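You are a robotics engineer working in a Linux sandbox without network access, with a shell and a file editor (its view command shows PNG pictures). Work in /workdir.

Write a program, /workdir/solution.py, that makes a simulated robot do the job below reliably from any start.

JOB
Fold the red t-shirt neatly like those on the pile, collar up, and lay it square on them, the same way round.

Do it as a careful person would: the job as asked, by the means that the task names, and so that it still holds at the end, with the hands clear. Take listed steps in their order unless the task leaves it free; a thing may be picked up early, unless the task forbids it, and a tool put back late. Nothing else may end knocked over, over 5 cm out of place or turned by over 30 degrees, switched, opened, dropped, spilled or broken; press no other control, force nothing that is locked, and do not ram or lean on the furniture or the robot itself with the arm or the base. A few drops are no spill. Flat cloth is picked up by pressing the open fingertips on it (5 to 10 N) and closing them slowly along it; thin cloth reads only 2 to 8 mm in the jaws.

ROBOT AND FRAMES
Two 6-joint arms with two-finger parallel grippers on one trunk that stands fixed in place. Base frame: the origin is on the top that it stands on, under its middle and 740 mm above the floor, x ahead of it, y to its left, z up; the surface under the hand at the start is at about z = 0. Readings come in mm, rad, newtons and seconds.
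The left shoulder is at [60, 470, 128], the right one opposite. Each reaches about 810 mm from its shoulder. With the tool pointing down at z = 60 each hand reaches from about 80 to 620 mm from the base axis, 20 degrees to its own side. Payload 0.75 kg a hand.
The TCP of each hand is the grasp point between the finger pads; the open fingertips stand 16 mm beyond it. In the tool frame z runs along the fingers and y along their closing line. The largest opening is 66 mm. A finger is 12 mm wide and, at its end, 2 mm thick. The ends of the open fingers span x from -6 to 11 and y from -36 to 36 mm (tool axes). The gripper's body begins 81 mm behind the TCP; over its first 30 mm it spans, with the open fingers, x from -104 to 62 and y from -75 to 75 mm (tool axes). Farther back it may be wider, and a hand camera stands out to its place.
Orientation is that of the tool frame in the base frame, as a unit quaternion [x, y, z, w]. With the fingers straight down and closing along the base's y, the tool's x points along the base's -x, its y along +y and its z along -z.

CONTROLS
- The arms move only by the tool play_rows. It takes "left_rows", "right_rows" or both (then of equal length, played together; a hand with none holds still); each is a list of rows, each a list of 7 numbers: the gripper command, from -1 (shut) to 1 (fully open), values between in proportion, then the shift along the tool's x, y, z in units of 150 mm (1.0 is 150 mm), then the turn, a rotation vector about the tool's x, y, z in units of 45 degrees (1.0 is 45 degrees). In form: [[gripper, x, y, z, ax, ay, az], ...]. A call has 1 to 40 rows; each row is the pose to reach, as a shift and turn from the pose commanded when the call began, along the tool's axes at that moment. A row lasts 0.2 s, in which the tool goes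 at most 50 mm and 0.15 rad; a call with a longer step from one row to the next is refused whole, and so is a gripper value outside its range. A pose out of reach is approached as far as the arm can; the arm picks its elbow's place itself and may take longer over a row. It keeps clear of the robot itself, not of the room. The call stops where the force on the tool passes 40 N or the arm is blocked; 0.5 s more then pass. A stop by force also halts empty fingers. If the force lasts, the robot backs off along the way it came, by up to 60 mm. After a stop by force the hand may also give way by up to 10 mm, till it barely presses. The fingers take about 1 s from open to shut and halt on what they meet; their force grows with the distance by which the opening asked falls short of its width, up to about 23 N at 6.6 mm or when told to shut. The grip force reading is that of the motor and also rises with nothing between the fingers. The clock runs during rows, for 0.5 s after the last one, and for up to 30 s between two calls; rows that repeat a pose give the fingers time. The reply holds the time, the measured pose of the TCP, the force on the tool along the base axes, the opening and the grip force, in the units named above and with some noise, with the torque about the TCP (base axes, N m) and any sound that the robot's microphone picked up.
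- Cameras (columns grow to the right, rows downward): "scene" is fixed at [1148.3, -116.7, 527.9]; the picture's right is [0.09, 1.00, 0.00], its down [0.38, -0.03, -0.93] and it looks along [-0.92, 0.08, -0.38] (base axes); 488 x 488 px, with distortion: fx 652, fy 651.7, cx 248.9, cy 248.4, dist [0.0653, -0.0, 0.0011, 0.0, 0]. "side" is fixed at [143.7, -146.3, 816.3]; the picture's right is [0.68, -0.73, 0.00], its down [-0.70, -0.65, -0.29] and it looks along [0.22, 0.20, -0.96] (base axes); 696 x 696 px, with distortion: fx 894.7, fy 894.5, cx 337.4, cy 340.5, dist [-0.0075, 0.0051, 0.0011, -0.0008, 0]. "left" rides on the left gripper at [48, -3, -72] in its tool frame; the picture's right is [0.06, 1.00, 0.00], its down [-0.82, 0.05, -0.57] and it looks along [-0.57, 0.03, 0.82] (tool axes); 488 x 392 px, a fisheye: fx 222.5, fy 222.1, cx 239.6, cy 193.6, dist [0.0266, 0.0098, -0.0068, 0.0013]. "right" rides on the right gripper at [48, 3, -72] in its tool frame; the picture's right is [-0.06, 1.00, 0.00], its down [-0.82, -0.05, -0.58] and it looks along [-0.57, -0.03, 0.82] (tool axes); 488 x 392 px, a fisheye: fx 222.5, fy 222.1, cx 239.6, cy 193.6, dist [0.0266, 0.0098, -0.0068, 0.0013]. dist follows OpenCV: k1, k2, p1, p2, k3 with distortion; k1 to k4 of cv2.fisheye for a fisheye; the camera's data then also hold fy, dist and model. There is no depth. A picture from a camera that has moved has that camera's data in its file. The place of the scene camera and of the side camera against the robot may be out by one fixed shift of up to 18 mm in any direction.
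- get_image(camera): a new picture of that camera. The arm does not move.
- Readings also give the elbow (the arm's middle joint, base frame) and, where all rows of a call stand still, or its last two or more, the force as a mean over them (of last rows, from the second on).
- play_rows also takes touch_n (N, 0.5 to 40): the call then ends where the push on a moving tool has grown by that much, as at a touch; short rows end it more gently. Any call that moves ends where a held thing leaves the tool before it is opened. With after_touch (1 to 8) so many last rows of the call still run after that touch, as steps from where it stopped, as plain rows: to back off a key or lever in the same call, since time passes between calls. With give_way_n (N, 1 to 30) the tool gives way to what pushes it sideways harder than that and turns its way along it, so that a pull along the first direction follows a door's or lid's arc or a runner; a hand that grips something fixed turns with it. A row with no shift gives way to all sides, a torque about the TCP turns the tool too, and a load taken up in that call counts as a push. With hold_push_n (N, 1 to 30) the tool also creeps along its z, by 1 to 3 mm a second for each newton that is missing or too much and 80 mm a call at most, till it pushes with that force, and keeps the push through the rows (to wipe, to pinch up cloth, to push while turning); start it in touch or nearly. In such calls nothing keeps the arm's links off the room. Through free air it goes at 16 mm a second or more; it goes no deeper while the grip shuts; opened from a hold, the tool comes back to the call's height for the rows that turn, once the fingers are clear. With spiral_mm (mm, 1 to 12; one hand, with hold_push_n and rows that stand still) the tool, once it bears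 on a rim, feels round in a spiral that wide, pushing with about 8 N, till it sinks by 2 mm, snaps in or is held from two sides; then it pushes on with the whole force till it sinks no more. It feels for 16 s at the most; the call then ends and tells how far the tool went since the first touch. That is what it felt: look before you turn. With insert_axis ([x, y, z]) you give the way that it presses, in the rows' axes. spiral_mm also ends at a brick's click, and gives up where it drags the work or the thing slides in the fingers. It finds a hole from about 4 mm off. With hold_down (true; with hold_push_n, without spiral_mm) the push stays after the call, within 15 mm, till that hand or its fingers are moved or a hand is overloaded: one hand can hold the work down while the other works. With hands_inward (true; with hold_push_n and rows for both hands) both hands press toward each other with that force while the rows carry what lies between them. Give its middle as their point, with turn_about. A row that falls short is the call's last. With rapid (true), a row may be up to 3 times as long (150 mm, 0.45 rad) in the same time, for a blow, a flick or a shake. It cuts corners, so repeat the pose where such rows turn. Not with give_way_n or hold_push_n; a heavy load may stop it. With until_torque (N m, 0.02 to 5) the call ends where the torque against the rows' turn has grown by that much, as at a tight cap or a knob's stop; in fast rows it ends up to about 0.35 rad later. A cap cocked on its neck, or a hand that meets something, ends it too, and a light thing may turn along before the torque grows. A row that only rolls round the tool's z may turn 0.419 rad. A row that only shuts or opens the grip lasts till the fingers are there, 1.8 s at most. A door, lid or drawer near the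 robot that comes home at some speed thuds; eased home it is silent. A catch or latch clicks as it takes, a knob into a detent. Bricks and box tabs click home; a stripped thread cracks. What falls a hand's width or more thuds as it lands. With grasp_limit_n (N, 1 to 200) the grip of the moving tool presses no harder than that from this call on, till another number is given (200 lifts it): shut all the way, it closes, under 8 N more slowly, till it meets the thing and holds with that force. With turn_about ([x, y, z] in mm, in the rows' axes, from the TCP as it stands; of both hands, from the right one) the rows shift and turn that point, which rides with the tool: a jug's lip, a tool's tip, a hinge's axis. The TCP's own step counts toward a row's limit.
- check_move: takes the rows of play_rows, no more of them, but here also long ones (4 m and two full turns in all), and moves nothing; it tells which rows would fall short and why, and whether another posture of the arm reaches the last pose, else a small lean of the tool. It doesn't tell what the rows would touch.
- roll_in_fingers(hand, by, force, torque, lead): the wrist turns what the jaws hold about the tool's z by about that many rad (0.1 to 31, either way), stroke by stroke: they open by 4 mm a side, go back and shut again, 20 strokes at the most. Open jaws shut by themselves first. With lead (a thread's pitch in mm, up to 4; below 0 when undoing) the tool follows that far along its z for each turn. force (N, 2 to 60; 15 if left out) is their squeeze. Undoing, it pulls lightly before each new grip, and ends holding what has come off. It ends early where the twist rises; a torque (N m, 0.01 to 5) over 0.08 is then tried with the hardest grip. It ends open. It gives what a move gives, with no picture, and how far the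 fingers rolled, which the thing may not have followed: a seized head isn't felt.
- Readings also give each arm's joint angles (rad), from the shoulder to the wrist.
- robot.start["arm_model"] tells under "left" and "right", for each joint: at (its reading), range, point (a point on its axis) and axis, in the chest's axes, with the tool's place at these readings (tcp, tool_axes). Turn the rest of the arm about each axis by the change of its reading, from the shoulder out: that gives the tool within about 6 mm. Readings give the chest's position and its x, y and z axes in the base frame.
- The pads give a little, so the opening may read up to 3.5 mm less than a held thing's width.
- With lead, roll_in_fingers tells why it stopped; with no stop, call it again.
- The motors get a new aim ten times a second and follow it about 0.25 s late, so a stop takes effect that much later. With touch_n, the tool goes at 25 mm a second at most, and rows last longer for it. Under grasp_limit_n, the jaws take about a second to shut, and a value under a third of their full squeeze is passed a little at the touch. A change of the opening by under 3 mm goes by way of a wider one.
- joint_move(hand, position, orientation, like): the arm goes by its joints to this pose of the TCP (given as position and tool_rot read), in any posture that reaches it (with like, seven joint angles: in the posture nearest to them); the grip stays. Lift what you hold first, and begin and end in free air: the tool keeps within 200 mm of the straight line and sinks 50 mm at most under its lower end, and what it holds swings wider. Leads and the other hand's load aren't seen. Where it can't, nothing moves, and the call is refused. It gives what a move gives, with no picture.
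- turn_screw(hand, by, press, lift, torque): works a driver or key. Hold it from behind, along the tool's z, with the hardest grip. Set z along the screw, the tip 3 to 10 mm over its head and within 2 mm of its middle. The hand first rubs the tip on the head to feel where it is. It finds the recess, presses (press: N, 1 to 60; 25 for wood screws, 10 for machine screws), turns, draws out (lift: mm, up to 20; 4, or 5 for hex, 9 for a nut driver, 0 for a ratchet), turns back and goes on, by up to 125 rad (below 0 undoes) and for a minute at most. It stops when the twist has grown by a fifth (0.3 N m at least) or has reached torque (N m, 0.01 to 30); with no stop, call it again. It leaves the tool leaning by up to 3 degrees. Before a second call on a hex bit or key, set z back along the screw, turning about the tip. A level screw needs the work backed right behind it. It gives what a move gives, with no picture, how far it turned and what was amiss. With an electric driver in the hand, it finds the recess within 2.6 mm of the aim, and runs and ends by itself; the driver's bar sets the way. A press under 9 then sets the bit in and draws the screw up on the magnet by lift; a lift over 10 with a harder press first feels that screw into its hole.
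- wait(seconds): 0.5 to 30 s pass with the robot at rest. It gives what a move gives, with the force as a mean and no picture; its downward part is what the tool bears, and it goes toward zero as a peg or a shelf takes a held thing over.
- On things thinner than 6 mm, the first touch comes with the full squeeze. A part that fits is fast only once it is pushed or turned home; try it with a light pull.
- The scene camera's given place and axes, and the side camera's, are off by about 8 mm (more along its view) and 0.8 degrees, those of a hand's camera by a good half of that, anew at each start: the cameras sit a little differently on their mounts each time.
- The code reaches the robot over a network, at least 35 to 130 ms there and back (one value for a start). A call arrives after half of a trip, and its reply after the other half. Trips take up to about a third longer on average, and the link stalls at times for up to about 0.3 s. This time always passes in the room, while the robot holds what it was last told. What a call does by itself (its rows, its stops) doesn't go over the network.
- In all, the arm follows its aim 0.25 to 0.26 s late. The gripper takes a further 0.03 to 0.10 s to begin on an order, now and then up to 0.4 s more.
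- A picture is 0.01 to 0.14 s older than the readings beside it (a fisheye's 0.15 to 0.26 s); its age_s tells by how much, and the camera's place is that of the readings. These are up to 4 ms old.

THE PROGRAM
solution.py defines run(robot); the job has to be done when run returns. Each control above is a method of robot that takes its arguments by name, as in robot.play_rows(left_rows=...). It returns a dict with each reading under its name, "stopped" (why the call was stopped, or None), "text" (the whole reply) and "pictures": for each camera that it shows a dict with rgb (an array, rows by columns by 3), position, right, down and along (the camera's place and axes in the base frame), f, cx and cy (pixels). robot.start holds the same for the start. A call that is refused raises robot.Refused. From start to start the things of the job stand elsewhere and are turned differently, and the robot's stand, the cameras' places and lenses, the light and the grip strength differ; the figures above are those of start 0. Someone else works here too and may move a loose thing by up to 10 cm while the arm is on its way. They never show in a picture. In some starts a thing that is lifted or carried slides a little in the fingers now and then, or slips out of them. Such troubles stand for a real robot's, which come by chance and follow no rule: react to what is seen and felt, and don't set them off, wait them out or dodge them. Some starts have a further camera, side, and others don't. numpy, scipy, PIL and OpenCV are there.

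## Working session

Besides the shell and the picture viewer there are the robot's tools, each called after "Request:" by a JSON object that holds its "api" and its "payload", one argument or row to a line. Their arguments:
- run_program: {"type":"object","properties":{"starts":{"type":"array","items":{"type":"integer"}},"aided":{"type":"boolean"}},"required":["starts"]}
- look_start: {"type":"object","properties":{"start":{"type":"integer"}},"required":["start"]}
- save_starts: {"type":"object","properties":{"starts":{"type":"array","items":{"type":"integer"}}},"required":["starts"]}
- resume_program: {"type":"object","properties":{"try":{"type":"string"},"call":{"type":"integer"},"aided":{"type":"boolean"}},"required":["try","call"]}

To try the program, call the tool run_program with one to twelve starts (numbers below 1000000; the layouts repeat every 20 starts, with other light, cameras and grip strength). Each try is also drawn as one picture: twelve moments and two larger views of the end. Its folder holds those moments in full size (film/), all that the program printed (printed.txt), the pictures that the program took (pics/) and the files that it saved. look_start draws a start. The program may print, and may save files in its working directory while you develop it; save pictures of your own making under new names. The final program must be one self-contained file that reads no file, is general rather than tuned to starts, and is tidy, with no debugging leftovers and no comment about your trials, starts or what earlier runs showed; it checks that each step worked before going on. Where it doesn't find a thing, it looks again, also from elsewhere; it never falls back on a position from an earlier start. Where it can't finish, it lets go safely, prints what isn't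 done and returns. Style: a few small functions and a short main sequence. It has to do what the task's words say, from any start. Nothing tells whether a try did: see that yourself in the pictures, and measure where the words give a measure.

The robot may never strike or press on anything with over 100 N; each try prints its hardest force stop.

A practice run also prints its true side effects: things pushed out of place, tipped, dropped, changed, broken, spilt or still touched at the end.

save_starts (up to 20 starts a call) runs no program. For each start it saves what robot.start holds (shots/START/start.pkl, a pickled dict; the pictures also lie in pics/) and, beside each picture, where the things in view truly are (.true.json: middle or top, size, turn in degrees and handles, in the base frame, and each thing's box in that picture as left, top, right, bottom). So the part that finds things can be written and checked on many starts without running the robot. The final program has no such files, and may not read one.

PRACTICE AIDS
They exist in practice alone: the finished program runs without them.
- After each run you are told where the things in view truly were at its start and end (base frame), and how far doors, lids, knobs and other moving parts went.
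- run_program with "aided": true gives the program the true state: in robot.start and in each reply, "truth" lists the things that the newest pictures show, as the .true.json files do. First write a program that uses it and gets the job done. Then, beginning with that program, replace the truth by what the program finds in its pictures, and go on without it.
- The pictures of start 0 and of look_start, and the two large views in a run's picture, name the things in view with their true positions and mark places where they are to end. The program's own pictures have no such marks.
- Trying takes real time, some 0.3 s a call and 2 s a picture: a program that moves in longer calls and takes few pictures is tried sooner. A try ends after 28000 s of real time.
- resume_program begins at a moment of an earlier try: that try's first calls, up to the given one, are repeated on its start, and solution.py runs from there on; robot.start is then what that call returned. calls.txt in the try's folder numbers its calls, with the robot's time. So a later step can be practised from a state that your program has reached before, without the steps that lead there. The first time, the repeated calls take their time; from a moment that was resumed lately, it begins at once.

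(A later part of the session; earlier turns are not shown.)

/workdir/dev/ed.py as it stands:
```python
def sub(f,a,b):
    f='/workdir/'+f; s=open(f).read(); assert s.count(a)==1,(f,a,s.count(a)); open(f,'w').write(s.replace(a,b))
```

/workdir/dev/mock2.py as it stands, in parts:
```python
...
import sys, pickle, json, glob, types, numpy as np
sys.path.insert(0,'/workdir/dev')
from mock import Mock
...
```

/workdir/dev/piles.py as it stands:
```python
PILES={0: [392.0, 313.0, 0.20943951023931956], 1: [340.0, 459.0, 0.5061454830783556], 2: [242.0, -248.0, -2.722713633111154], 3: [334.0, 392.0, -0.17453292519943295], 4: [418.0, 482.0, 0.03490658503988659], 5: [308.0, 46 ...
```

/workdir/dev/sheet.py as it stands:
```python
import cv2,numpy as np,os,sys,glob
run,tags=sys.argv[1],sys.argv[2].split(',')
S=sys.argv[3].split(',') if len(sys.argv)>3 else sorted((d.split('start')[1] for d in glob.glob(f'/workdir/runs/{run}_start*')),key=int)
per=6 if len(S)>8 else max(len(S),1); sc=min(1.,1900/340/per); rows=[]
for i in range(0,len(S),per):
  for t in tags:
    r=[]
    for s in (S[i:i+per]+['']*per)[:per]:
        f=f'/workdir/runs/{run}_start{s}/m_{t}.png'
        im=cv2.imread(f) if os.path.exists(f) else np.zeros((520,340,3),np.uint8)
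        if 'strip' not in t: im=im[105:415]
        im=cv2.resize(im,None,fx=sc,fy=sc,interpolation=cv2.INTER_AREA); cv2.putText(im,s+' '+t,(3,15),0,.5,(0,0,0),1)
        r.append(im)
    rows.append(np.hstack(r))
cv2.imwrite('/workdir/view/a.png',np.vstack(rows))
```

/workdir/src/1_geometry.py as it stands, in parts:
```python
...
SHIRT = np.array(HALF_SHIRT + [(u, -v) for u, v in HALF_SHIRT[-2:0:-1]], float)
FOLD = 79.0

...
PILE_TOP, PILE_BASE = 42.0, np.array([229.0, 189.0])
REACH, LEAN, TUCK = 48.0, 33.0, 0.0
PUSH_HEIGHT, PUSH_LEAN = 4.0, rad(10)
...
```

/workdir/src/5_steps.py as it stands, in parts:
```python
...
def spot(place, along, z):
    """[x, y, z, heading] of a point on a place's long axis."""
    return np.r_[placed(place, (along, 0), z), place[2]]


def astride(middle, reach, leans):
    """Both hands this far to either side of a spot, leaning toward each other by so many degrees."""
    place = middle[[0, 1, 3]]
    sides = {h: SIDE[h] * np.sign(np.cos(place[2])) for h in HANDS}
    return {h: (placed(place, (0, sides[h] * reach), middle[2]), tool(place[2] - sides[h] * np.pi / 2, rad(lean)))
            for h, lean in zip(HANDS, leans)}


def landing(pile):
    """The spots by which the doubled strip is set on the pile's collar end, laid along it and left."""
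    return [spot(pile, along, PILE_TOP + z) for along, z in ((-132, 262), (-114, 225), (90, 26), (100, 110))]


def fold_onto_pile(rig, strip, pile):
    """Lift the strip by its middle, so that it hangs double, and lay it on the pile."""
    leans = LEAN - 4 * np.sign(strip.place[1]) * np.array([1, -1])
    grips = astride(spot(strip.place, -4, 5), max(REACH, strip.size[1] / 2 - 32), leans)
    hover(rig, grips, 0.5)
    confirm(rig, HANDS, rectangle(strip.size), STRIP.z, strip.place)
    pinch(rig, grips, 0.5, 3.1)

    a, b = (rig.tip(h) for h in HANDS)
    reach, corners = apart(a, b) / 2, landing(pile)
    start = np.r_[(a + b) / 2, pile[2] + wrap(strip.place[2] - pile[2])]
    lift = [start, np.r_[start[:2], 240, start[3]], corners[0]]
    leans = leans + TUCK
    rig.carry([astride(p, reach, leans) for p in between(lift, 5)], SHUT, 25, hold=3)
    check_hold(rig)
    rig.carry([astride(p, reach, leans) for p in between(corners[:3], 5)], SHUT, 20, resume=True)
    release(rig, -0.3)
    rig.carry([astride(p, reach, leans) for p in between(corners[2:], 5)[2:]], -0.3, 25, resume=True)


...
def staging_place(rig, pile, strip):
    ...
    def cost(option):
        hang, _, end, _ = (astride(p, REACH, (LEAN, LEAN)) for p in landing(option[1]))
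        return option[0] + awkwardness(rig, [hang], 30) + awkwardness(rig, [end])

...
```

View /workdir/view/a.png

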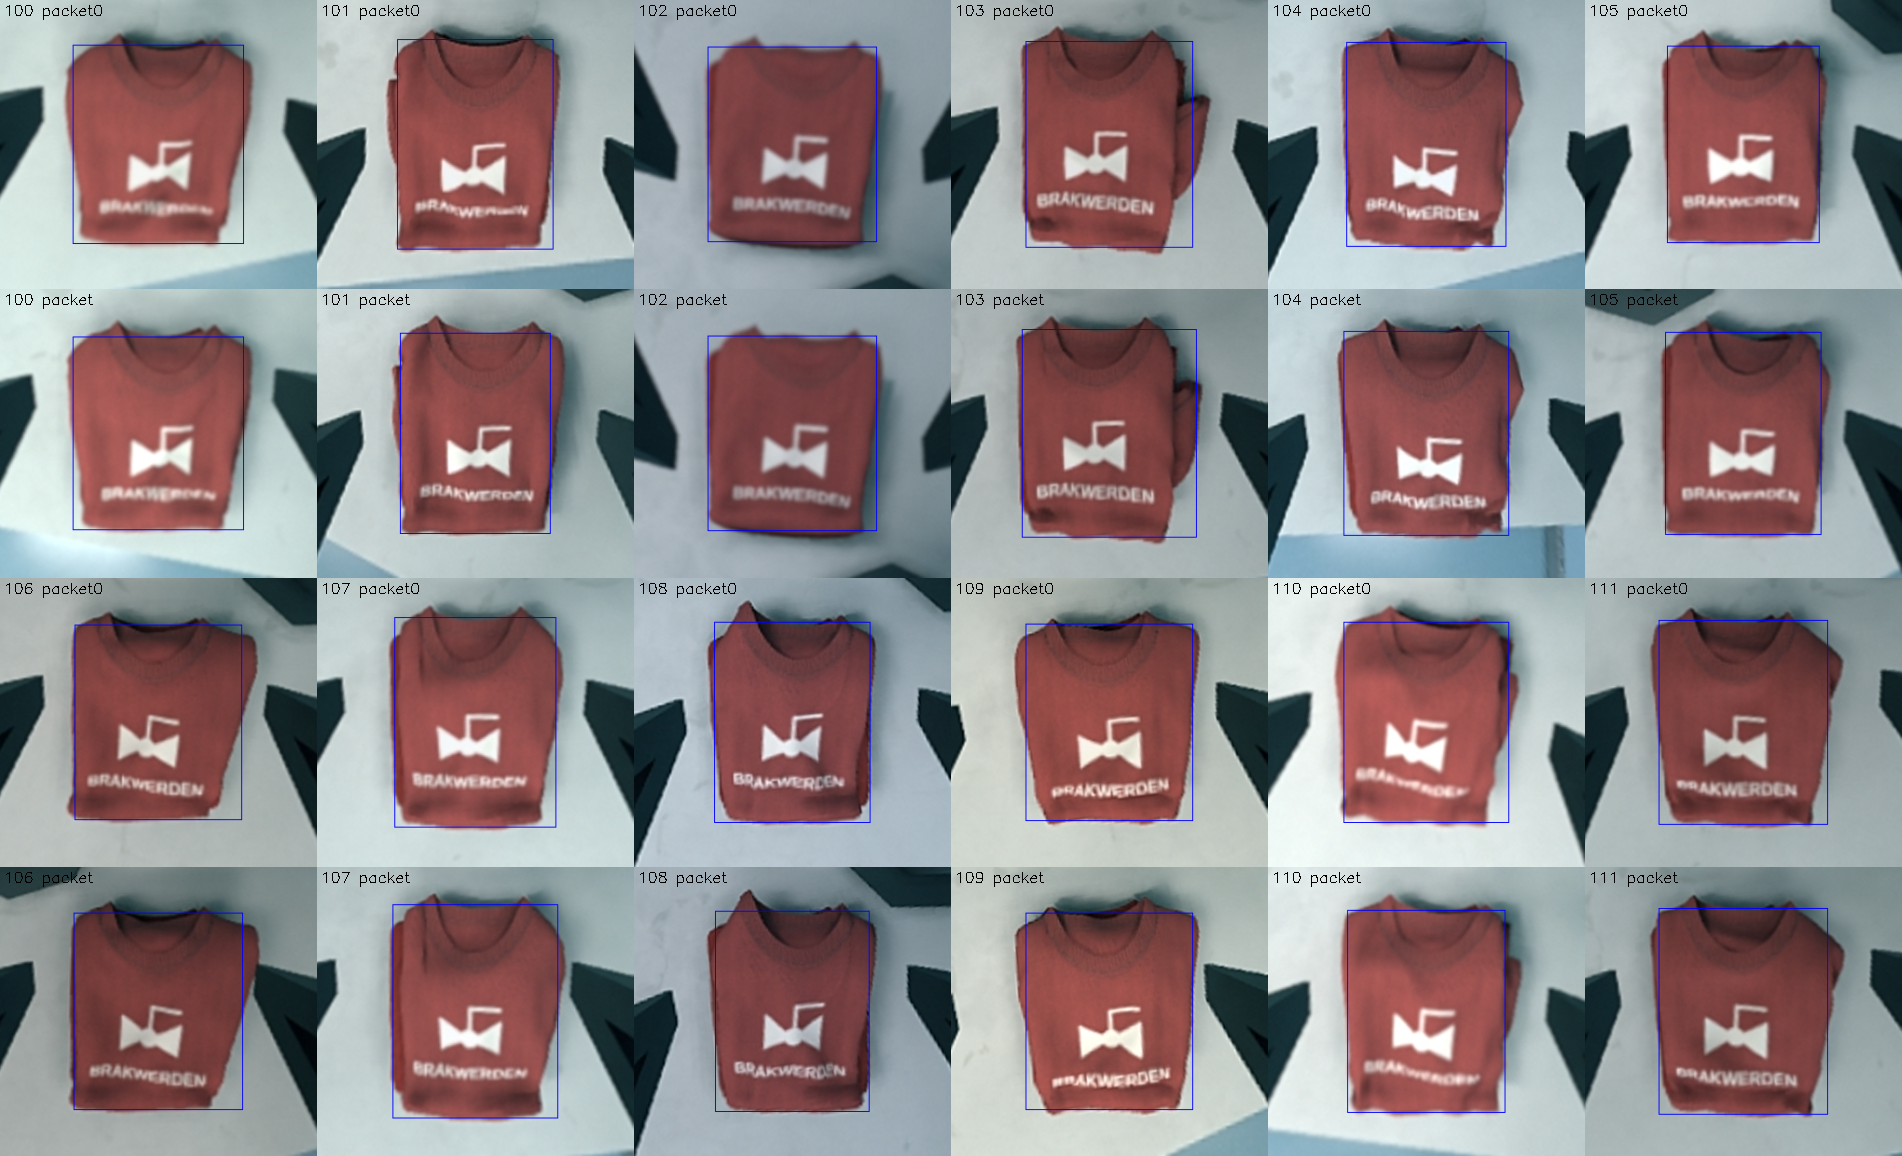

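```bash
cd /workdir && cat src/*.py > bak/v_b.py && sed -i 's/REACH, LEAN, TUCK = 48.0, 33.0, 0.0/REACH, LEAN, TUCK = 48.0, 33.0, 12.0/' src/1_geometry.py && cat src/*.py dev/hooks.py > solution.py; python3 dev/mock2.py 2>&1 | tail -50
```

```text
layout 0 calls 53 rows 459 side -1 left [-20.   0.] [20.  0.] stage [384. 153.] -17 stay
layout 1 calls 50 rows 459 side -1 left [0. 0.] [0. 5.] stage [387. 163.] -10 stay
layout 2 calls 27 rows 287 side 1 left [0. 0.] [  0. -15.] stay
     fold_onto_pile 649 7 {'l linkpole': (5, -10)}
     look_down 504 18 {'l linkpole': (0, -10)}
layout 3 calls 50 rows 439 side -1 left [0. 0.] [0. 5.] stage [303. 215.] -10 stay
layout 4 calls 50 rows 463 side -1 left [ 0. 10.] [ 0. 20.] stage [373. 165.] -18 stay
layout 5 calls 50 rows 474 side -1 left [0. 0.] [ 0. 15.] stage [255. 247.] 0 stay
     look_down 504 18 {'l bend': (17, -2)}
layout 6 calls 50 rows 470 side -1 left [0. 0.] [ 0. 10.] stage [242. 239.] -9 stay
layout 7 calls 50 rows 459 side -1 left [ 0. 10.] [ 0. 25.] stage [300. 217.] -17 stay
layout 8 calls 46 rows 438 side 1 left [0. 0.] [-20.  25.] stage [267. 235.] -6 stay
layout 9 calls 50 rows 439 side -1 left [10.  0.] [-10.   0.] stage [297. 220.] -10 stay
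layout 10 calls 50 rows 460 side -1 left [0. 0.] [ 0. 20.] stage [348. 192.] -13 stay
layout 11 calls 50 rows 438 side -1 left [0. 0.] [ 0. 15.] stage [296. 227.] -11 stay
layout 12 calls 50 rows 458 side -1 left [10.  0.] [-20.  15.] stage [369. 163.] -16 stay
layout 13 calls 50 rows 459 side -1 left [0. 0.] [ 0. 20.] stage [316. 204.] -8 stay
layout 14 calls 50 rows 458 side -1 left [0. 0.] [ 0. 15.] stage [402. 154.] -14 stay
layout 15 calls 50 rows 461 side -1 left [0. 0.] [ 0. 20.] stage [393. 170.] -14 stay
layout 16 calls 50 rows 461 side -1 left [ 0. 10.] [ 0. 25.] stage [362. 175.] -12 stay
layout 17 calls 50 rows 470 side -1 left [ 0. 10.] [ 0. 35.] stage [357. 194.] -12 stay
layout 18 calls 50 rows 458 side -1 left [0. 0.] [ 0. 15.] stage [320. 197.] -12 stay
layout 19 calls 50 rows 440 side 1 left [10.  0.] [-10.  15.] stage [299. 205.] -14 stay
```

Request:
{"api": "run_program", "payload": {
  "starts": [100,101,102,103,104,105,106,107,108,109,110,111],
  "aided": true
}}

```text
start 100: the program ran to its end; ended at 138 s after 76 calls; force stops 0; side effects: none; picture: runs/036_start100/film.png
truly, at the start (base frame, mm): red t-shirt middle [323.0, -59.0, 2.0], its own corners (two of the hem, then the upper outer ends) [[548.0, -233.0, 2.0], [560.0, 99.0, 2.0], [217.0, 198.0, 3.0], [199.0, -307.0, 3.0]], the middle of its top edge [120.0, -51.0, 2.0], 100% lying open; folded red t-shirt middle [391.0, 313.0, 31.0], turned 102.0 degrees; folded red t-shirt middle [389.0, 315.0, 10.0], turned 99.0 degrees
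truly, at the end (base frame, mm): red t-shirt middle [405.0, 321.0, 57.0], its own corners (two of the hem, then the upper outer ends) [[312.0, 297.0, 46.0], [306.0, 351.0, 54.0], [372.0, 254.0, 61.0], [333.0, 338.0, 54.0]], the middle of its top edge [300.0, 311.0, 43.0], 25% lying open; folded red t-shirt middle [397.0, 320.0, 31.0], turned 100.0 degrees; folded red t-shirt middle [396.0, 316.0, 10.0], turned 99.0 degrees

start 101: the program ran to its end; ended at 145 s after 76 calls; force stops 0; side effects: none; picture: runs/036_start101/film.png
truly, at the start (base frame, mm): red t-shirt middle [271.0, 11.0, 2.0], its own corners (two of the hem, then the upper outer ends) [[497.0, -162.0, 2.0], [507.0, 171.0, 2.0], [164.0, 267.0, 3.0], [149.0, -238.0, 3.0]], the middle of its top edge [68.0, 17.0, 2.0], 100% lying open; folded red t-shirt middle [340.0, 459.0, 31.0], turned 119.0 degrees; folded red t-shirt middle [338.0, 470.0, 10.0], turned 116.0 degrees
truly, at the end (base frame, mm): red t-shirt middle [358.0, 469.0, 58.0], its own corners (two of the hem, then the upper outer ends) [[303.0, 421.0, 46.0], [271.0, 444.0, 47.0], [324.0, 436.0, 56.0], [282.0, 498.0, 74.0]], the middle of its top edge [255.0, 424.0, 43.0], 25% lying open; folded red t-shirt middle [347.0, 465.0, 31.0], turned 116.0 degrees; folded red t-shirt middle [348.0, 472.0, 10.0], turned 116.0 degrees

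start 102: the program ran to its end; ended at 93 s after 48 calls; force stops 0; side effects: none; picture: runs/036_start102/film.png
truly, at the start (base frame, mm): red t-shirt middle [244.0, 203.0, 2.0], its own corners (two of the hem, then the upper outer ends) [[-11.0, 331.0, 2.0], [42.0, 2.0, 2.0], [397.0, -28.0, 3.0], [317.0, 470.0, 3.0]], the middle of its top edge [444.0, 235.0, 2.0], 100% lying open; folded red t-shirt middle [242.0, -248.0, 31.0], turned -66.0 degrees; folded red t-shirt middle [244.0, -258.0, 10.0], turned -69.0 degrees
truly, at the end (base frame, mm): red t-shirt middle [230.0, -259.0, 59.0], its own corners (two of the hem, then the upper outer ends) [[316.0, -205.0, 48.0], [311.0, -231.0, 61.0], [264.0, -197.0, 75.0], [276.0, -286.0, 62.0]], the middle of its top edge [320.0, -218.0, 50.0], 24% lying open; folded red t-shirt middle [242.0, -248.0, 31.0], turned -66.0 degrees; folded red t-shirt middle [244.0, -258.0, 10.0], turned -69.0 degrees

start 103: the program ran to its end; ended at 138 s after 76 calls; force stops 0; side effects: none; picture: runs/036_start103/film.png
truly, at the start (base frame, mm): red t-shirt middle [269.0, 44.0, 2.0], its own corners (two of the hem, then the upper outer ends) [[480.0, -148.0, 2.0], [518.0, 183.0, 2.0], [184.0, 308.0, 3.0], [126.0, -194.0, 3.0]], the middle of its top edge [67.0, 67.0, 2.0], 100% lying open; folded red t-shirt middle [333.0, 392.0, 31.0], turned 80.0 degrees; folded red t-shirt middle [337.0, 405.0, 10.0], turned 78.0 degrees
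truly, at the end (base frame, mm): red t-shirt middle [352.0, 407.0, 58.0], its own corners (two of the hem, then the upper outer ends) [[281.0, 422.0, 46.0], [280.0, 448.0, 44.0], [298.0, 384.0, 59.0], [310.0, 454.0, 65.0]], the middle of its top edge [235.0, 424.0, 43.0], 25% lying open; folded red t-shirt middle [339.0, 398.0, 31.0], turned 78.0 degrees; folded red t-shirt middle [341.0, 405.0, 10.0], turned 78.0 degrees

start 104: the program ran to its end; ended at 146 s after 76 calls; force stops 0; side effects: none; picture: runs/036_start104/film.png
truly, at the start (base frame, mm): red t-shirt middle [267.0, 97.0, 2.0], its own corners (two of the hem, then the upper outer ends) [[486.0, -86.0, 2.0], [510.0, 246.0, 2.0], [170.0, 356.0, 3.0], [135.0, -147.0, 3.0]], the middle of its top edge [64.0, 111.0, 2.0], 100% lying open; folded red t-shirt middle [418.0, 482.0, 31.0], turned 92.0 degrees; folded red t-shirt middle [419.0, 490.0, 10.0], turned 90.0 degrees
truly, at the end (base frame, mm): red t-shirt middle [429.0, 500.0, 61.0], its own corners (two of the hem, then the upper outer ends) [[369.0, 499.0, 50.0], [360.0, 515.0, 55.0], [361.0, 469.0, 53.0], [371.0, 562.0, 73.0]], the middle of its top edge [318.0, 502.0, 43.0], 25% lying open; folded red t-shirt middle [421.0, 491.0, 31.0], turned 90.0 degrees; folded red t-shirt middle [421.0, 493.0, 10.0], turned 90.0 degrees

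start 105: the program ran to its end; ended at 146 s after 76 calls; force stops 0; side effects: none; picture: runs/036_start105/film.png
truly, at the start (base frame, mm): red t-shirt middle [262.0, 25.0, 2.0], its own corners (two of the hem, then the upper outer ends) [[512.0, -113.0, 2.0], [472.0, 218.0, 2.0], [118.0, 262.0, 3.0], [178.0, -239.0, 3.0]], the middle of its top edge [60.0, 1.0, 2.0], 100% lying open; folded red t-shirt middle [308.0, 460.0, 31.0], turned 61.0 degrees; folded red t-shirt middle [315.0, 462.0, 10.0], turned 59.0 degrees
truly, at the end (base frame, mm): red t-shirt middle [324.0, 474.0, 60.0], its own corners (two of the hem, then the upper outer ends) [[255.0, 509.0, 47.0], [268.0, 562.0, 46.0], [258.0, 457.0, 59.0], [318.0, 530.0, 73.0]], the middle of its top edge [248.0, 546.0, 45.0], 24% lying open; folded red t-shirt middle [314.0, 466.0, 31.0], turned 59.0 degrees; folded red t-shirt middle [317.0, 464.0, 10.0], turned 59.0 degrees

start 106: the program ran to its end; ended at 145 s after 76 calls; force stops 0; side effects: none; picture: runs/036_start106/film.png
truly, at the start (base frame, mm): red t-shirt middle [285.0, 27.0, 2.0], its own corners (two of the hem, then the upper outer ends) [[512.0, -145.0, 2.0], [521.0, 188.0, 2.0], [177.0, 282.0, 3.0], [164.0, -222.0, 3.0]], the middle of its top edge [82.0, 33.0, 2.0], 100% lying open; folded red t-shirt middle [319.0, 549.0, 31.0], turned 71.0 degrees
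truly, at the end (base frame, mm): red t-shirt middle [341.0, 563.0, 58.0], its own corners (two of the hem, then the upper outer ends) [[269.0, 579.0, 43.0], [263.0, 614.0, 48.0], [268.0, 577.0, 62.0], [315.0, 631.0, 67.0]], the middle of its top edge [240.0, 600.0, 43.0], 25% lying open; folded red t-shirt middle [331.0, 555.0, 31.0], turned 69.0 degrees; folded red t-shirt middle [332.0, 556.0, 10.0], turned 69.0 degrees

start 107: the program ran to its end; ended at 143 s after 76 calls; force stops 0; side effects: none; picture: runs/036_start107/film.png
truly, at the start (base frame, mm): red t-shirt middle [304.0, 62.0, 2.0], its own corners (two of the hem, then the upper outer ends) [[542.0, -94.0, 2.0], [528.0, 238.0, 2.0], [178.0, 309.0, 3.0], [200.0, -195.0, 3.0]], the middle of its top edge [101.0, 53.0, 2.0], 100% lying open; folded red t-shirt middle [346.0, 432.0, 31.0], turned 83.0 degrees; folded red t-shirt middle [348.0, 447.0, 10.0], turned 80.0 degrees
truly, at the end (base frame, mm): red t-shirt middle [361.0, 454.0, 61.0], its own corners (two of the hem, then the upper outer ends) [[291.0, 462.0, 43.0], [287.0, 494.0, 48.0], [314.0, 425.0, 63.0], [319.0, 495.0, 70.0]], the middle of its top edge [242.0, 474.0, 43.0], 24% lying open; folded red t-shirt middle [349.0, 441.0, 31.0], turned 80.0 degrees; folded red t-shirt middle [351.0, 449.0, 10.0], turned 81.0 degrees

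start 108: the program ran to its end; ended at 131 s after 72 calls; force stops 0; side effects: none; picture: runs/036_start108/film.png
truly, at the start (base frame, mm): red t-shirt middle [266.0, -91.0, 2.0], its own corners (two of the hem, then the upper outer ends) [[538.0, -178.0, 2.0], [435.0, 139.0, 2.0], [79.0, 114.0, 3.0], [235.0, -366.0, 3.0]], the middle of its top edge [73.0, -154.0, 2.0], 100% lying open; folded red t-shirt middle [268.0, 295.0, 31.0], turned 94.0 degrees; folded red t-shirt middle [266.0, 301.0, 10.0], turned 92.0 degrees
truly, at the end (base frame, mm): red t-shirt middle [277.0, 309.0, 59.0], its own corners (two of the hem, then the upper outer ends) [[192.0, 265.0, 50.0], [208.0, 325.0, 59.0], [219.0, 260.0, 68.0], [229.0, 304.0, 47.0]], the middle of its top edge [168.0, 302.0, 45.0], 25% lying open; folded red t-shirt middle [269.0, 302.0, 31.0], turned 92.0 degrees; folded red t-shirt middle [267.0, 302.0, 10.0], turned 91.0 degrees

start 109: the program ran to its end; ended at 147 s after 76 calls; force stops 0; side effects: none; picture: runs/036_start109/film.png
truly, at the start (base frame, mm): red t-shirt middle [258.0, -15.0, 2.0], its own corners (two of the hem, then the upper outer ends) [[497.0, -171.0, 2.0], [481.0, 162.0, 2.0], [131.0, 231.0, 3.0], [155.0, -273.0, 3.0]], the middle of its top edge [55.0, -25.0, 2.0], 100% lying open; folded red t-shirt middle [344.0, 394.0, 31.0], turned 70.0 degrees; folded red t-shirt middle [350.0, 398.0, 10.0], turned 68.0 degrees
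truly, at the end (base frame, mm): red t-shirt middle [363.0, 411.0, 61.0], its own corners (two of the hem, then the upper outer ends) [[288.0, 410.0, 46.0], [291.0, 487.0, 46.0], [312.0, 392.0, 58.0], [345.0, 478.0, 68.0]], the middle of its top edge [263.0, 461.0, 43.0], 24% lying open; folded red t-shirt middle [347.0, 399.0, 31.0], turned 69.0 degrees; folded red t-shirt middle [349.0, 400.0, 10.0], turned 69.0 degrees

start 110: the program ran to its end; ended at 150 s after 76 calls; force stops 0; side effects: none; picture: runs/036_start110/film.png
truly, at the start (base frame, mm): red t-shirt middle [266.0, 60.0, 2.0], its own corners (two of the hem, then the upper outer ends) [[503.0, -99.0, 2.0], [492.0, 234.0, 2.0], [143.0, 308.0, 3.0], [160.0, -196.0, 3.0]], the middle of its top edge [63.0, 53.0, 2.0], 100% lying open; folded red t-shirt middle [366.0, 451.0, 31.0], turned 96.0 degrees; folded red t-shirt middle [364.0, 456.0, 10.0], turned 94.0 degrees
truly, at the end (base frame, mm): red t-shirt middle [380.0, 466.0, 60.0], its own corners (two of the hem, then the upper outer ends) [[315.0, 464.0, 43.0], [289.0, 489.0, 54.0], [353.0, 452.0, 58.0], [324.0, 500.0, 68.0]], the middle of its top edge [276.0, 475.0, 44.0], 23% lying open; folded red t-shirt middle [373.0, 456.0, 31.0], turned 93.0 degrees; folded red t-shirt middle [371.0, 455.0, 10.0], turned 93.0 degrees

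start 111: the program ran to its end; ended at 144 s after 76 calls; force stops 0; side effects: none; picture: runs/036_start111/film.png
truly, at the start (base frame, mm): red t-shirt middle [262.0, 60.0, 2.0], its own corners (two of the hem, then the upper outer ends) [[491.0, -109.0, 2.0], [495.0, 224.0, 2.0], [150.0, 314.0, 3.0], [144.0, -191.0, 3.0]], the middle of its top edge [59.0, 63.0, 2.0], 100% lying open; folded red t-shirt middle [327.0, 384.0, 31.0], turned 79.0 degrees; folded red t-shirt middle [330.0, 396.0, 10.0], turned 76.0 degrees
truly, at the end (base frame, mm): red t-shirt middle [346.0, 401.0, 57.0], its own corners (two of the hem, then the upper outer ends) [[249.0, 393.0, 48.0], [276.0, 483.0, 48.0], [285.0, 385.0, 62.0], [313.0, 479.0, 72.0]], the middle of its top edge [246.0, 437.0, 43.0], 25% lying open; folded red t-shirt middle [332.0, 390.0, 31.0], turned 77.0 degrees; folded red t-shirt middle [334.0, 397.0, 10.0], turned 77.0 degrees
```

```bash
cd /workdir; python3 dev/stat.py 036; python3 dev/sheet.py 036 packet; for s in 100 101 102 103 104 105 106 107 108 109 110 111; do awk '/STEP stack/{f=1} /STEP check_stack/{f=0} f' runs/036_start$s/log.txt | grep SEARCH | tail -2 | tr '\n' ' '; echo; done
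```

```text
100 strip 433.1 156.8 pinch [(6.1, 5.6)] held [(6.1, 5.3)] meas 210.9 177.1 | mid [ 8. -0.] top 78.0 wide 187/146 sh -91,96 open 0.25 lower -2. -4. 
101 strip 432.7 156.3 pinch [(5.0, 6.8)] held [(5.0, 6.7)] meas 213.8 168.3 
102 strip 431.4 162.  pinch [(6.6, 7.2)] held [(6.4, 7.1)] meas 208.9 168.4 | mid [15.  5.] top 87.0 wide 132/156 sh -61,71 open 0.24 lower  2. 10. 
103 strip 443.1 147.1 pinch [(4.8, 6.0)] held [(5.0, 5.5)] meas 231.3 176.1 | mid [11. 12.] top 83.0 wide 146/135 sh -76,70 open 0.25 lower 1. 7. 
104 strip 440.7 162.3 pinch [(4.4, 5.9)] held [(4.2, 6.0)] meas 225.6 169.6 | mid [8. 9.] top 91.0 wide 150/141 sh -78,72 open 0.25 lower 0. 2. 
105 strip 435.8 147.7 pinch [(6.2, 7.0)] held [(6.4, 6.4)] meas 211.3 179.4 | mid [ 4. 12.] top 88.0 wide 162/143 sh -62,100 open 0.24 lower  4. -0. 
106 strip 435. 158. pinch [(7.4, 7.5)] held [(6.5, 7.7)] meas 219.1 180.  | mid [ 6. 11.] top 85.0 wide 188/152 sh -76,112 open 0.25 lower 1. 1. 
107 strip 445.1 148.9 pinch [(5.4, 6.2)] held [(5.0, 5.2)] meas 226.9 173.9 | mid [10. 15.] top 88.0 wide 131/141 sh -54,77 open 0.24 lower 1. 8. 
108 strip 434.2 158.  pinch [(6.3, 6.4)] held [(6.2, 6.4)] meas 218.5 175.5 | mid [8. 7.] top 86.0 wide 142/155 sh -40,102 open 0.25 lower -2.  0. 
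109 strip 435.1 151.1 pinch [(6.4, 6.5)] held [(5.1, 4.8)] meas 221.5 177.8 | mid [11. 17.] top 86.0 wide 158/135 sh -50,108 open 0.24 lower 2. 2. 
110 strip 438.2 149.  pinch [(6.9, 6.8)] held [(6.8, 6.7)] meas 217.5 170.2 | mid [ 8. 10.] top 89.0 wide 151/143 sh -64,87 open 0.23 lower -2. -1. 
111 strip 438.7 152.6 pinch [(6.6, 7.2)] held [(6.4, 7.2)] meas 219.1 183.2 | mid [11. 14.] top 86.0 wide 184/135 sh -63,121 open 0.25 lower 0. 7. 
036 mean [  9.09  10.18  86.09 157.36 143.82 -65.    92.36   0.24] max [ 15.    17.    91.   188.   156.   -40.   121.     0.25]
SEARCH 4 18 [380. 170.] -13 0.465 SEARCH 4 130 [380. 170.] -13 0.465 
SEARCH 4 18 [380. 170.] -3 0.454 SEARCH 4 130 [380. 170.] -3 0.454 
SEARCH 4 18 [ 248. -244.] 210 0.231 SEARCH 4 130 [ 230. -250.] 225 0.264 
SEARCH 4 18 [290. 212.] -1 0.435 SEARCH 4 130 [290. 212.] -1 0.435 
SEARCH 4 18 [374. 164.] -14 0.411 SEARCH 4 130 [374. 164.] -14 0.411 
SEARCH 4 18 [248. 242.] 0 0.462 SEARCH 4 130 [248. 242.] 0 0.462 
SEARCH 4 18 [254. 242.] 0 0.403 SEARCH 4 130 [254. 242.] 0 0.403 
SEARCH 4 18 [290. 200.] -14 0.431 SEARCH 4 130 [290. 200.] -14 0.431 
SEARCH 4 18 [272. 230.] 4 0.444 SEARCH 4 130 [272. 230.] 4 0.444 
SEARCH 4 18 [272. 206.] -11 0.456 SEARCH 4 130 [272. 206.] -11 0.456 
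SEARCH 4 18 [350. 164.] -6 0.541 SEARCH 4 130 [350. 164.] -6 0.541 
SEARCH 4 18 [290. 224.] -7 0.32 SEARCH 4 130 [290. 224.] -7 0.32 
```

View /workdir/view/a.png

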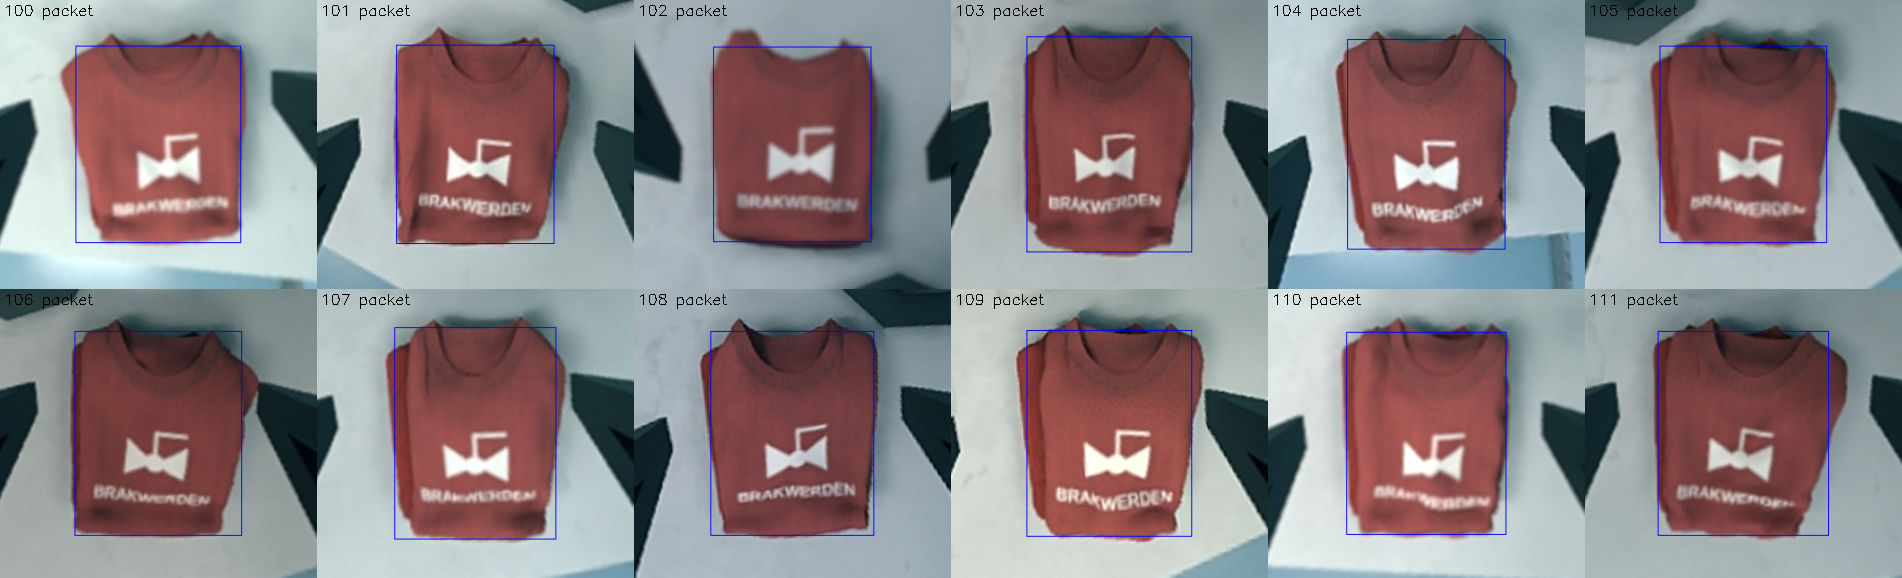

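```bash
cd /workdir && cat src/*.py > bak/v_c.py && python3 - <<'E'
import sys; sys.path.insert(0,'/workdir/dev')
from ed import sub
S='src/5_steps.py'
sub(S,'''    leans = LEAN - 4 * np.sign(strip.place[1]) * np.array([1, -1])
    grips = astride(spot(strip.place, -4, 5), max(REACH, strip.size[1] / 2 - 32), leans)
''','''    order = 1 if strip.place[1] < 0 else -1
    grips = astride(spot(strip.place, -4, 5), max(REACH, strip.size[1] / 2 - 34), PINCH_LEANS[::order])
''')
sub(S,'''    leans = leans + TUCK
''','''    leans = CARRY_LEANS[::order]
''')
sub(S,'(LEAN, LEAN)','(33, 33)')
sub('src/1_geometry.py','REACH, LEAN, TUCK = 48.0, 33.0, 12.0','REACH, PINCH_LEANS, CARRY_LEANS = 48.0, (37, 29), (49, 33)')
sub('src/1_geometry.py','FOLD = 79.0','FOLD = 86.0')
sub(S,'((-132, 262), (-114, 225), (90, 26), (100, 110))','((-135, 262), (-117, 225), (87, 26), (97, 110))')
E
cat src/*.py dev/hooks.py > solution.py; python3 dev/mock2.py 2>&1 | tail -50
```

```text
layout 0 calls 53 rows 451 side 1 left [ 0. 10.] [ 0. 40.] stage [385. 173.] -17 stay
layout 1 calls 50 rows 460 side -1 left [0. 0.] [0. 0.] stage [384. 182.] -10 stay
layout 2 calls 27 rows 285 side 1 left [ 0. 10.] [  0. -10.] stay
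layout 3 calls 50 rows 439 side -1 left [0. 0.] [0. 5.] stage [303. 215.] -10 stay
layout 4 calls 50 rows 463 side -1 left [ 0. 10.] [-5. 20.] stage [373. 165.] -18 stay
layout 5 calls 50 rows 475 side -1 left [0. 0.] [ 0. 15.] stage [243. 271.] -9 stay
     fold_onto_pile 645 36 {'r straight': (31, -7)}
     fold_onto_pile 647 23 {'r straight': (0, -8)}
     look_down 504 18 {'l bend': (17, -2)}
layout 6 calls 50 rows 470 side -1 left [0. 0.] [ 0. 10.] stage [242. 239.] -9 stay
layout 7 calls 50 rows 459 side -1 left [ 0. 10.] [ 0. 25.] stage [300. 217.] -17 stay
layout 8 calls 46 rows 441 side 1 left [0. 0.] [-20.  25.] stage [267. 255.] -6 stay
layout 9 calls 50 rows 439 side -1 left [10.  0.] [-20.   0.] stage [297. 220.] -10 stay
layout 10 calls 50 rows 460 side -1 left [0. 0.] [ 0. 20.] stage [348. 192.] -13 stay
layout 11 calls 50 rows 438 side -1 left [0. 0.] [ 0. 15.] stage [296. 227.] -11 stay
layout 12 calls 50 rows 460 side -1 left [20.  0.] [-15.  15.] stage [371. 183.] -16 stay
layout 13 calls 50 rows 459 side -1 left [0. 0.] [ 0. 15.] stage [296. 206.] -18 stay
layout 14 calls 50 rows 460 side -1 left [0. 0.] [ 0. 15.] stage [400. 174.] -14 stay
layout 15 calls 50 rows 461 side -1 left [0. 0.] [ 0. 20.] stage [393. 170.] -14 stay
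layout 16 calls 50 rows 463 side -1 left [ 0. 10.] [ 0. 20.] stage [363. 195.] -12 stay
layout 17 calls 50 rows 470 side -1 left [ 0. 10.] [ 0. 35.] stage [357. 194.] -12 stay
layout 18 calls 50 rows 459 side -1 left [0. 0.] [ 0. 15.] stage [319. 217.] -12 stay
     look_down 504 18 {'l bend': (17, -2)}
     look_down 504 8 {'l bend': (7, -2)}
layout 19 calls 50 rows 439 side 1 left [0. 0.] [ 0. 15.] stage [301. 225.] -14 stay
```

```bash
cd /workdir && python3 - <<'E'
import sys; sys.path.insert(0,'/workdir/dev')
from ed import sub
S='src/5_steps.py'
sub(S,'''def astride(middle, reach, leans):
    """Both hands this far to either side of a spot, leaning toward each other by so many degrees."""
''','''def astride(middle, reach, leans):
    """Both hands this far to either side of a spot, leaning toward each other by the left's and the right's degrees."""
''')
sub(S,'''def landing(pile):''','''def leans_for(strip):
    """The hands' leans to pinch the strip and to carry it. Turning them inward keeps the hanging sides tucked in."""
    return [pair if strip.place[1] < 0 else pair[::-1] for pair in ((37, 29), (49, 35))]


def landing(pile):''')
sub(S,'''    order = 1 if strip.place[1] < 0 else -1
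''','''    pinch_leans, leans = leans_for(strip)
''')
sub(S,'PINCH_LEANS[::order]','pinch_leans')
sub(S,'''    leans = CARRY_LEANS[::order]
''','')
sub(S,'(33, 33)','leans_for(strip)[1]')
sub('src/1_geometry.py','REACH, PINCH_LEANS, CARRY_LEANS = 48.0, (37, 29), (49, 33)\n','')
sub('src/1_geometry.py','FOLD = 86.0','FOLD = 86.0\nREACH = 50.0  # how far from the middle line the strip is pinched')
sub(S,'max(REACH, strip.size[1] / 2 - 34)','REACH')
E
cat src/*.py dev/hooks.py > solution.py; python3 dev/mock2.py 2>&1 | tail -50
```

```text
layout 0 calls 53 rows 451 side 1 left [ 0. 10.] [ 0. 40.] stage [397. 173.] -7 stay
layout 1 calls 50 rows 460 side -1 left [0. 0.] [0. 0.] stage [384. 182.] -10 stay
layout 2 calls 27 rows 285 side 1 left [ 0. 10.] [  0. -10.] stay
layout 3 calls 50 rows 439 side -1 left [0. 0.] [0. 5.] stage [303. 215.] -10 stay
layout 4 calls 50 rows 463 side -1 left [ 0. 10.] [-5. 20.] stage [373. 165.] -18 stay
layout 5 calls 50 rows 470 side -1 left [0. 0.] [ 0. 15.] stage [260. 266.] 0 stay
     look_down 504 18 {'l bend': (17, -2)}
layout 6 calls 50 rows 470 side -1 left [0. 0.] [ 0. 10.] stage [242. 239.] -9 stay
layout 7 calls 50 rows 458 side -1 left [ 0. 10.] [ 0. 25.] stage [319. 214.] -7 stay
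layout 8 calls 46 rows 441 side 1 left [0. 0.] [-20.  25.] stage [267. 255.] -6 stay
layout 9 calls 50 rows 439 side -1 left [10.  0.] [-20.   0.] stage [297. 220.] -10 stay
layout 10 calls 50 rows 460 side -1 left [0. 0.] [ 0. 20.] stage [348. 192.] -13 stay
layout 11 calls 50 rows 438 side -1 left [0. 0.] [ 0. 15.] stage [296. 227.] -11 stay
layout 12 calls 50 rows 460 side -1 left [20.  0.] [-15.  15.] stage [371. 183.] -16 stay
layout 13 calls 50 rows 459 side -1 left [0. 0.] [ 0. 15.] stage [296. 206.] -18 stay
layout 14 calls 50 rows 460 side -1 left [0. 0.] [ 0. 15.] stage [400. 174.] -14 stay
layout 15 calls 50 rows 461 side -1 left [0. 0.] [ 0. 20.] stage [393. 170.] -14 stay
layout 16 calls 50 rows 463 side -1 left [ 0. 10.] [ 0. 20.] stage [363. 195.] -12 stay
layout 17 calls 50 rows 470 side -1 left [ 0. 10.] [ 0. 35.] stage [357. 194.] -12 stay
layout 18 calls 50 rows 459 side -1 left [0. 0.] [ 0. 15.] stage [319. 217.] -12 stay
     look_down 504 18 {'l bend': (17, -2)}
     look_down 504 8 {'l bend': (7, -2)}
layout 19 calls 50 rows 439 side 1 left [0. 0.] [ 0. 15.] stage [301. 225.] -14 stay
```

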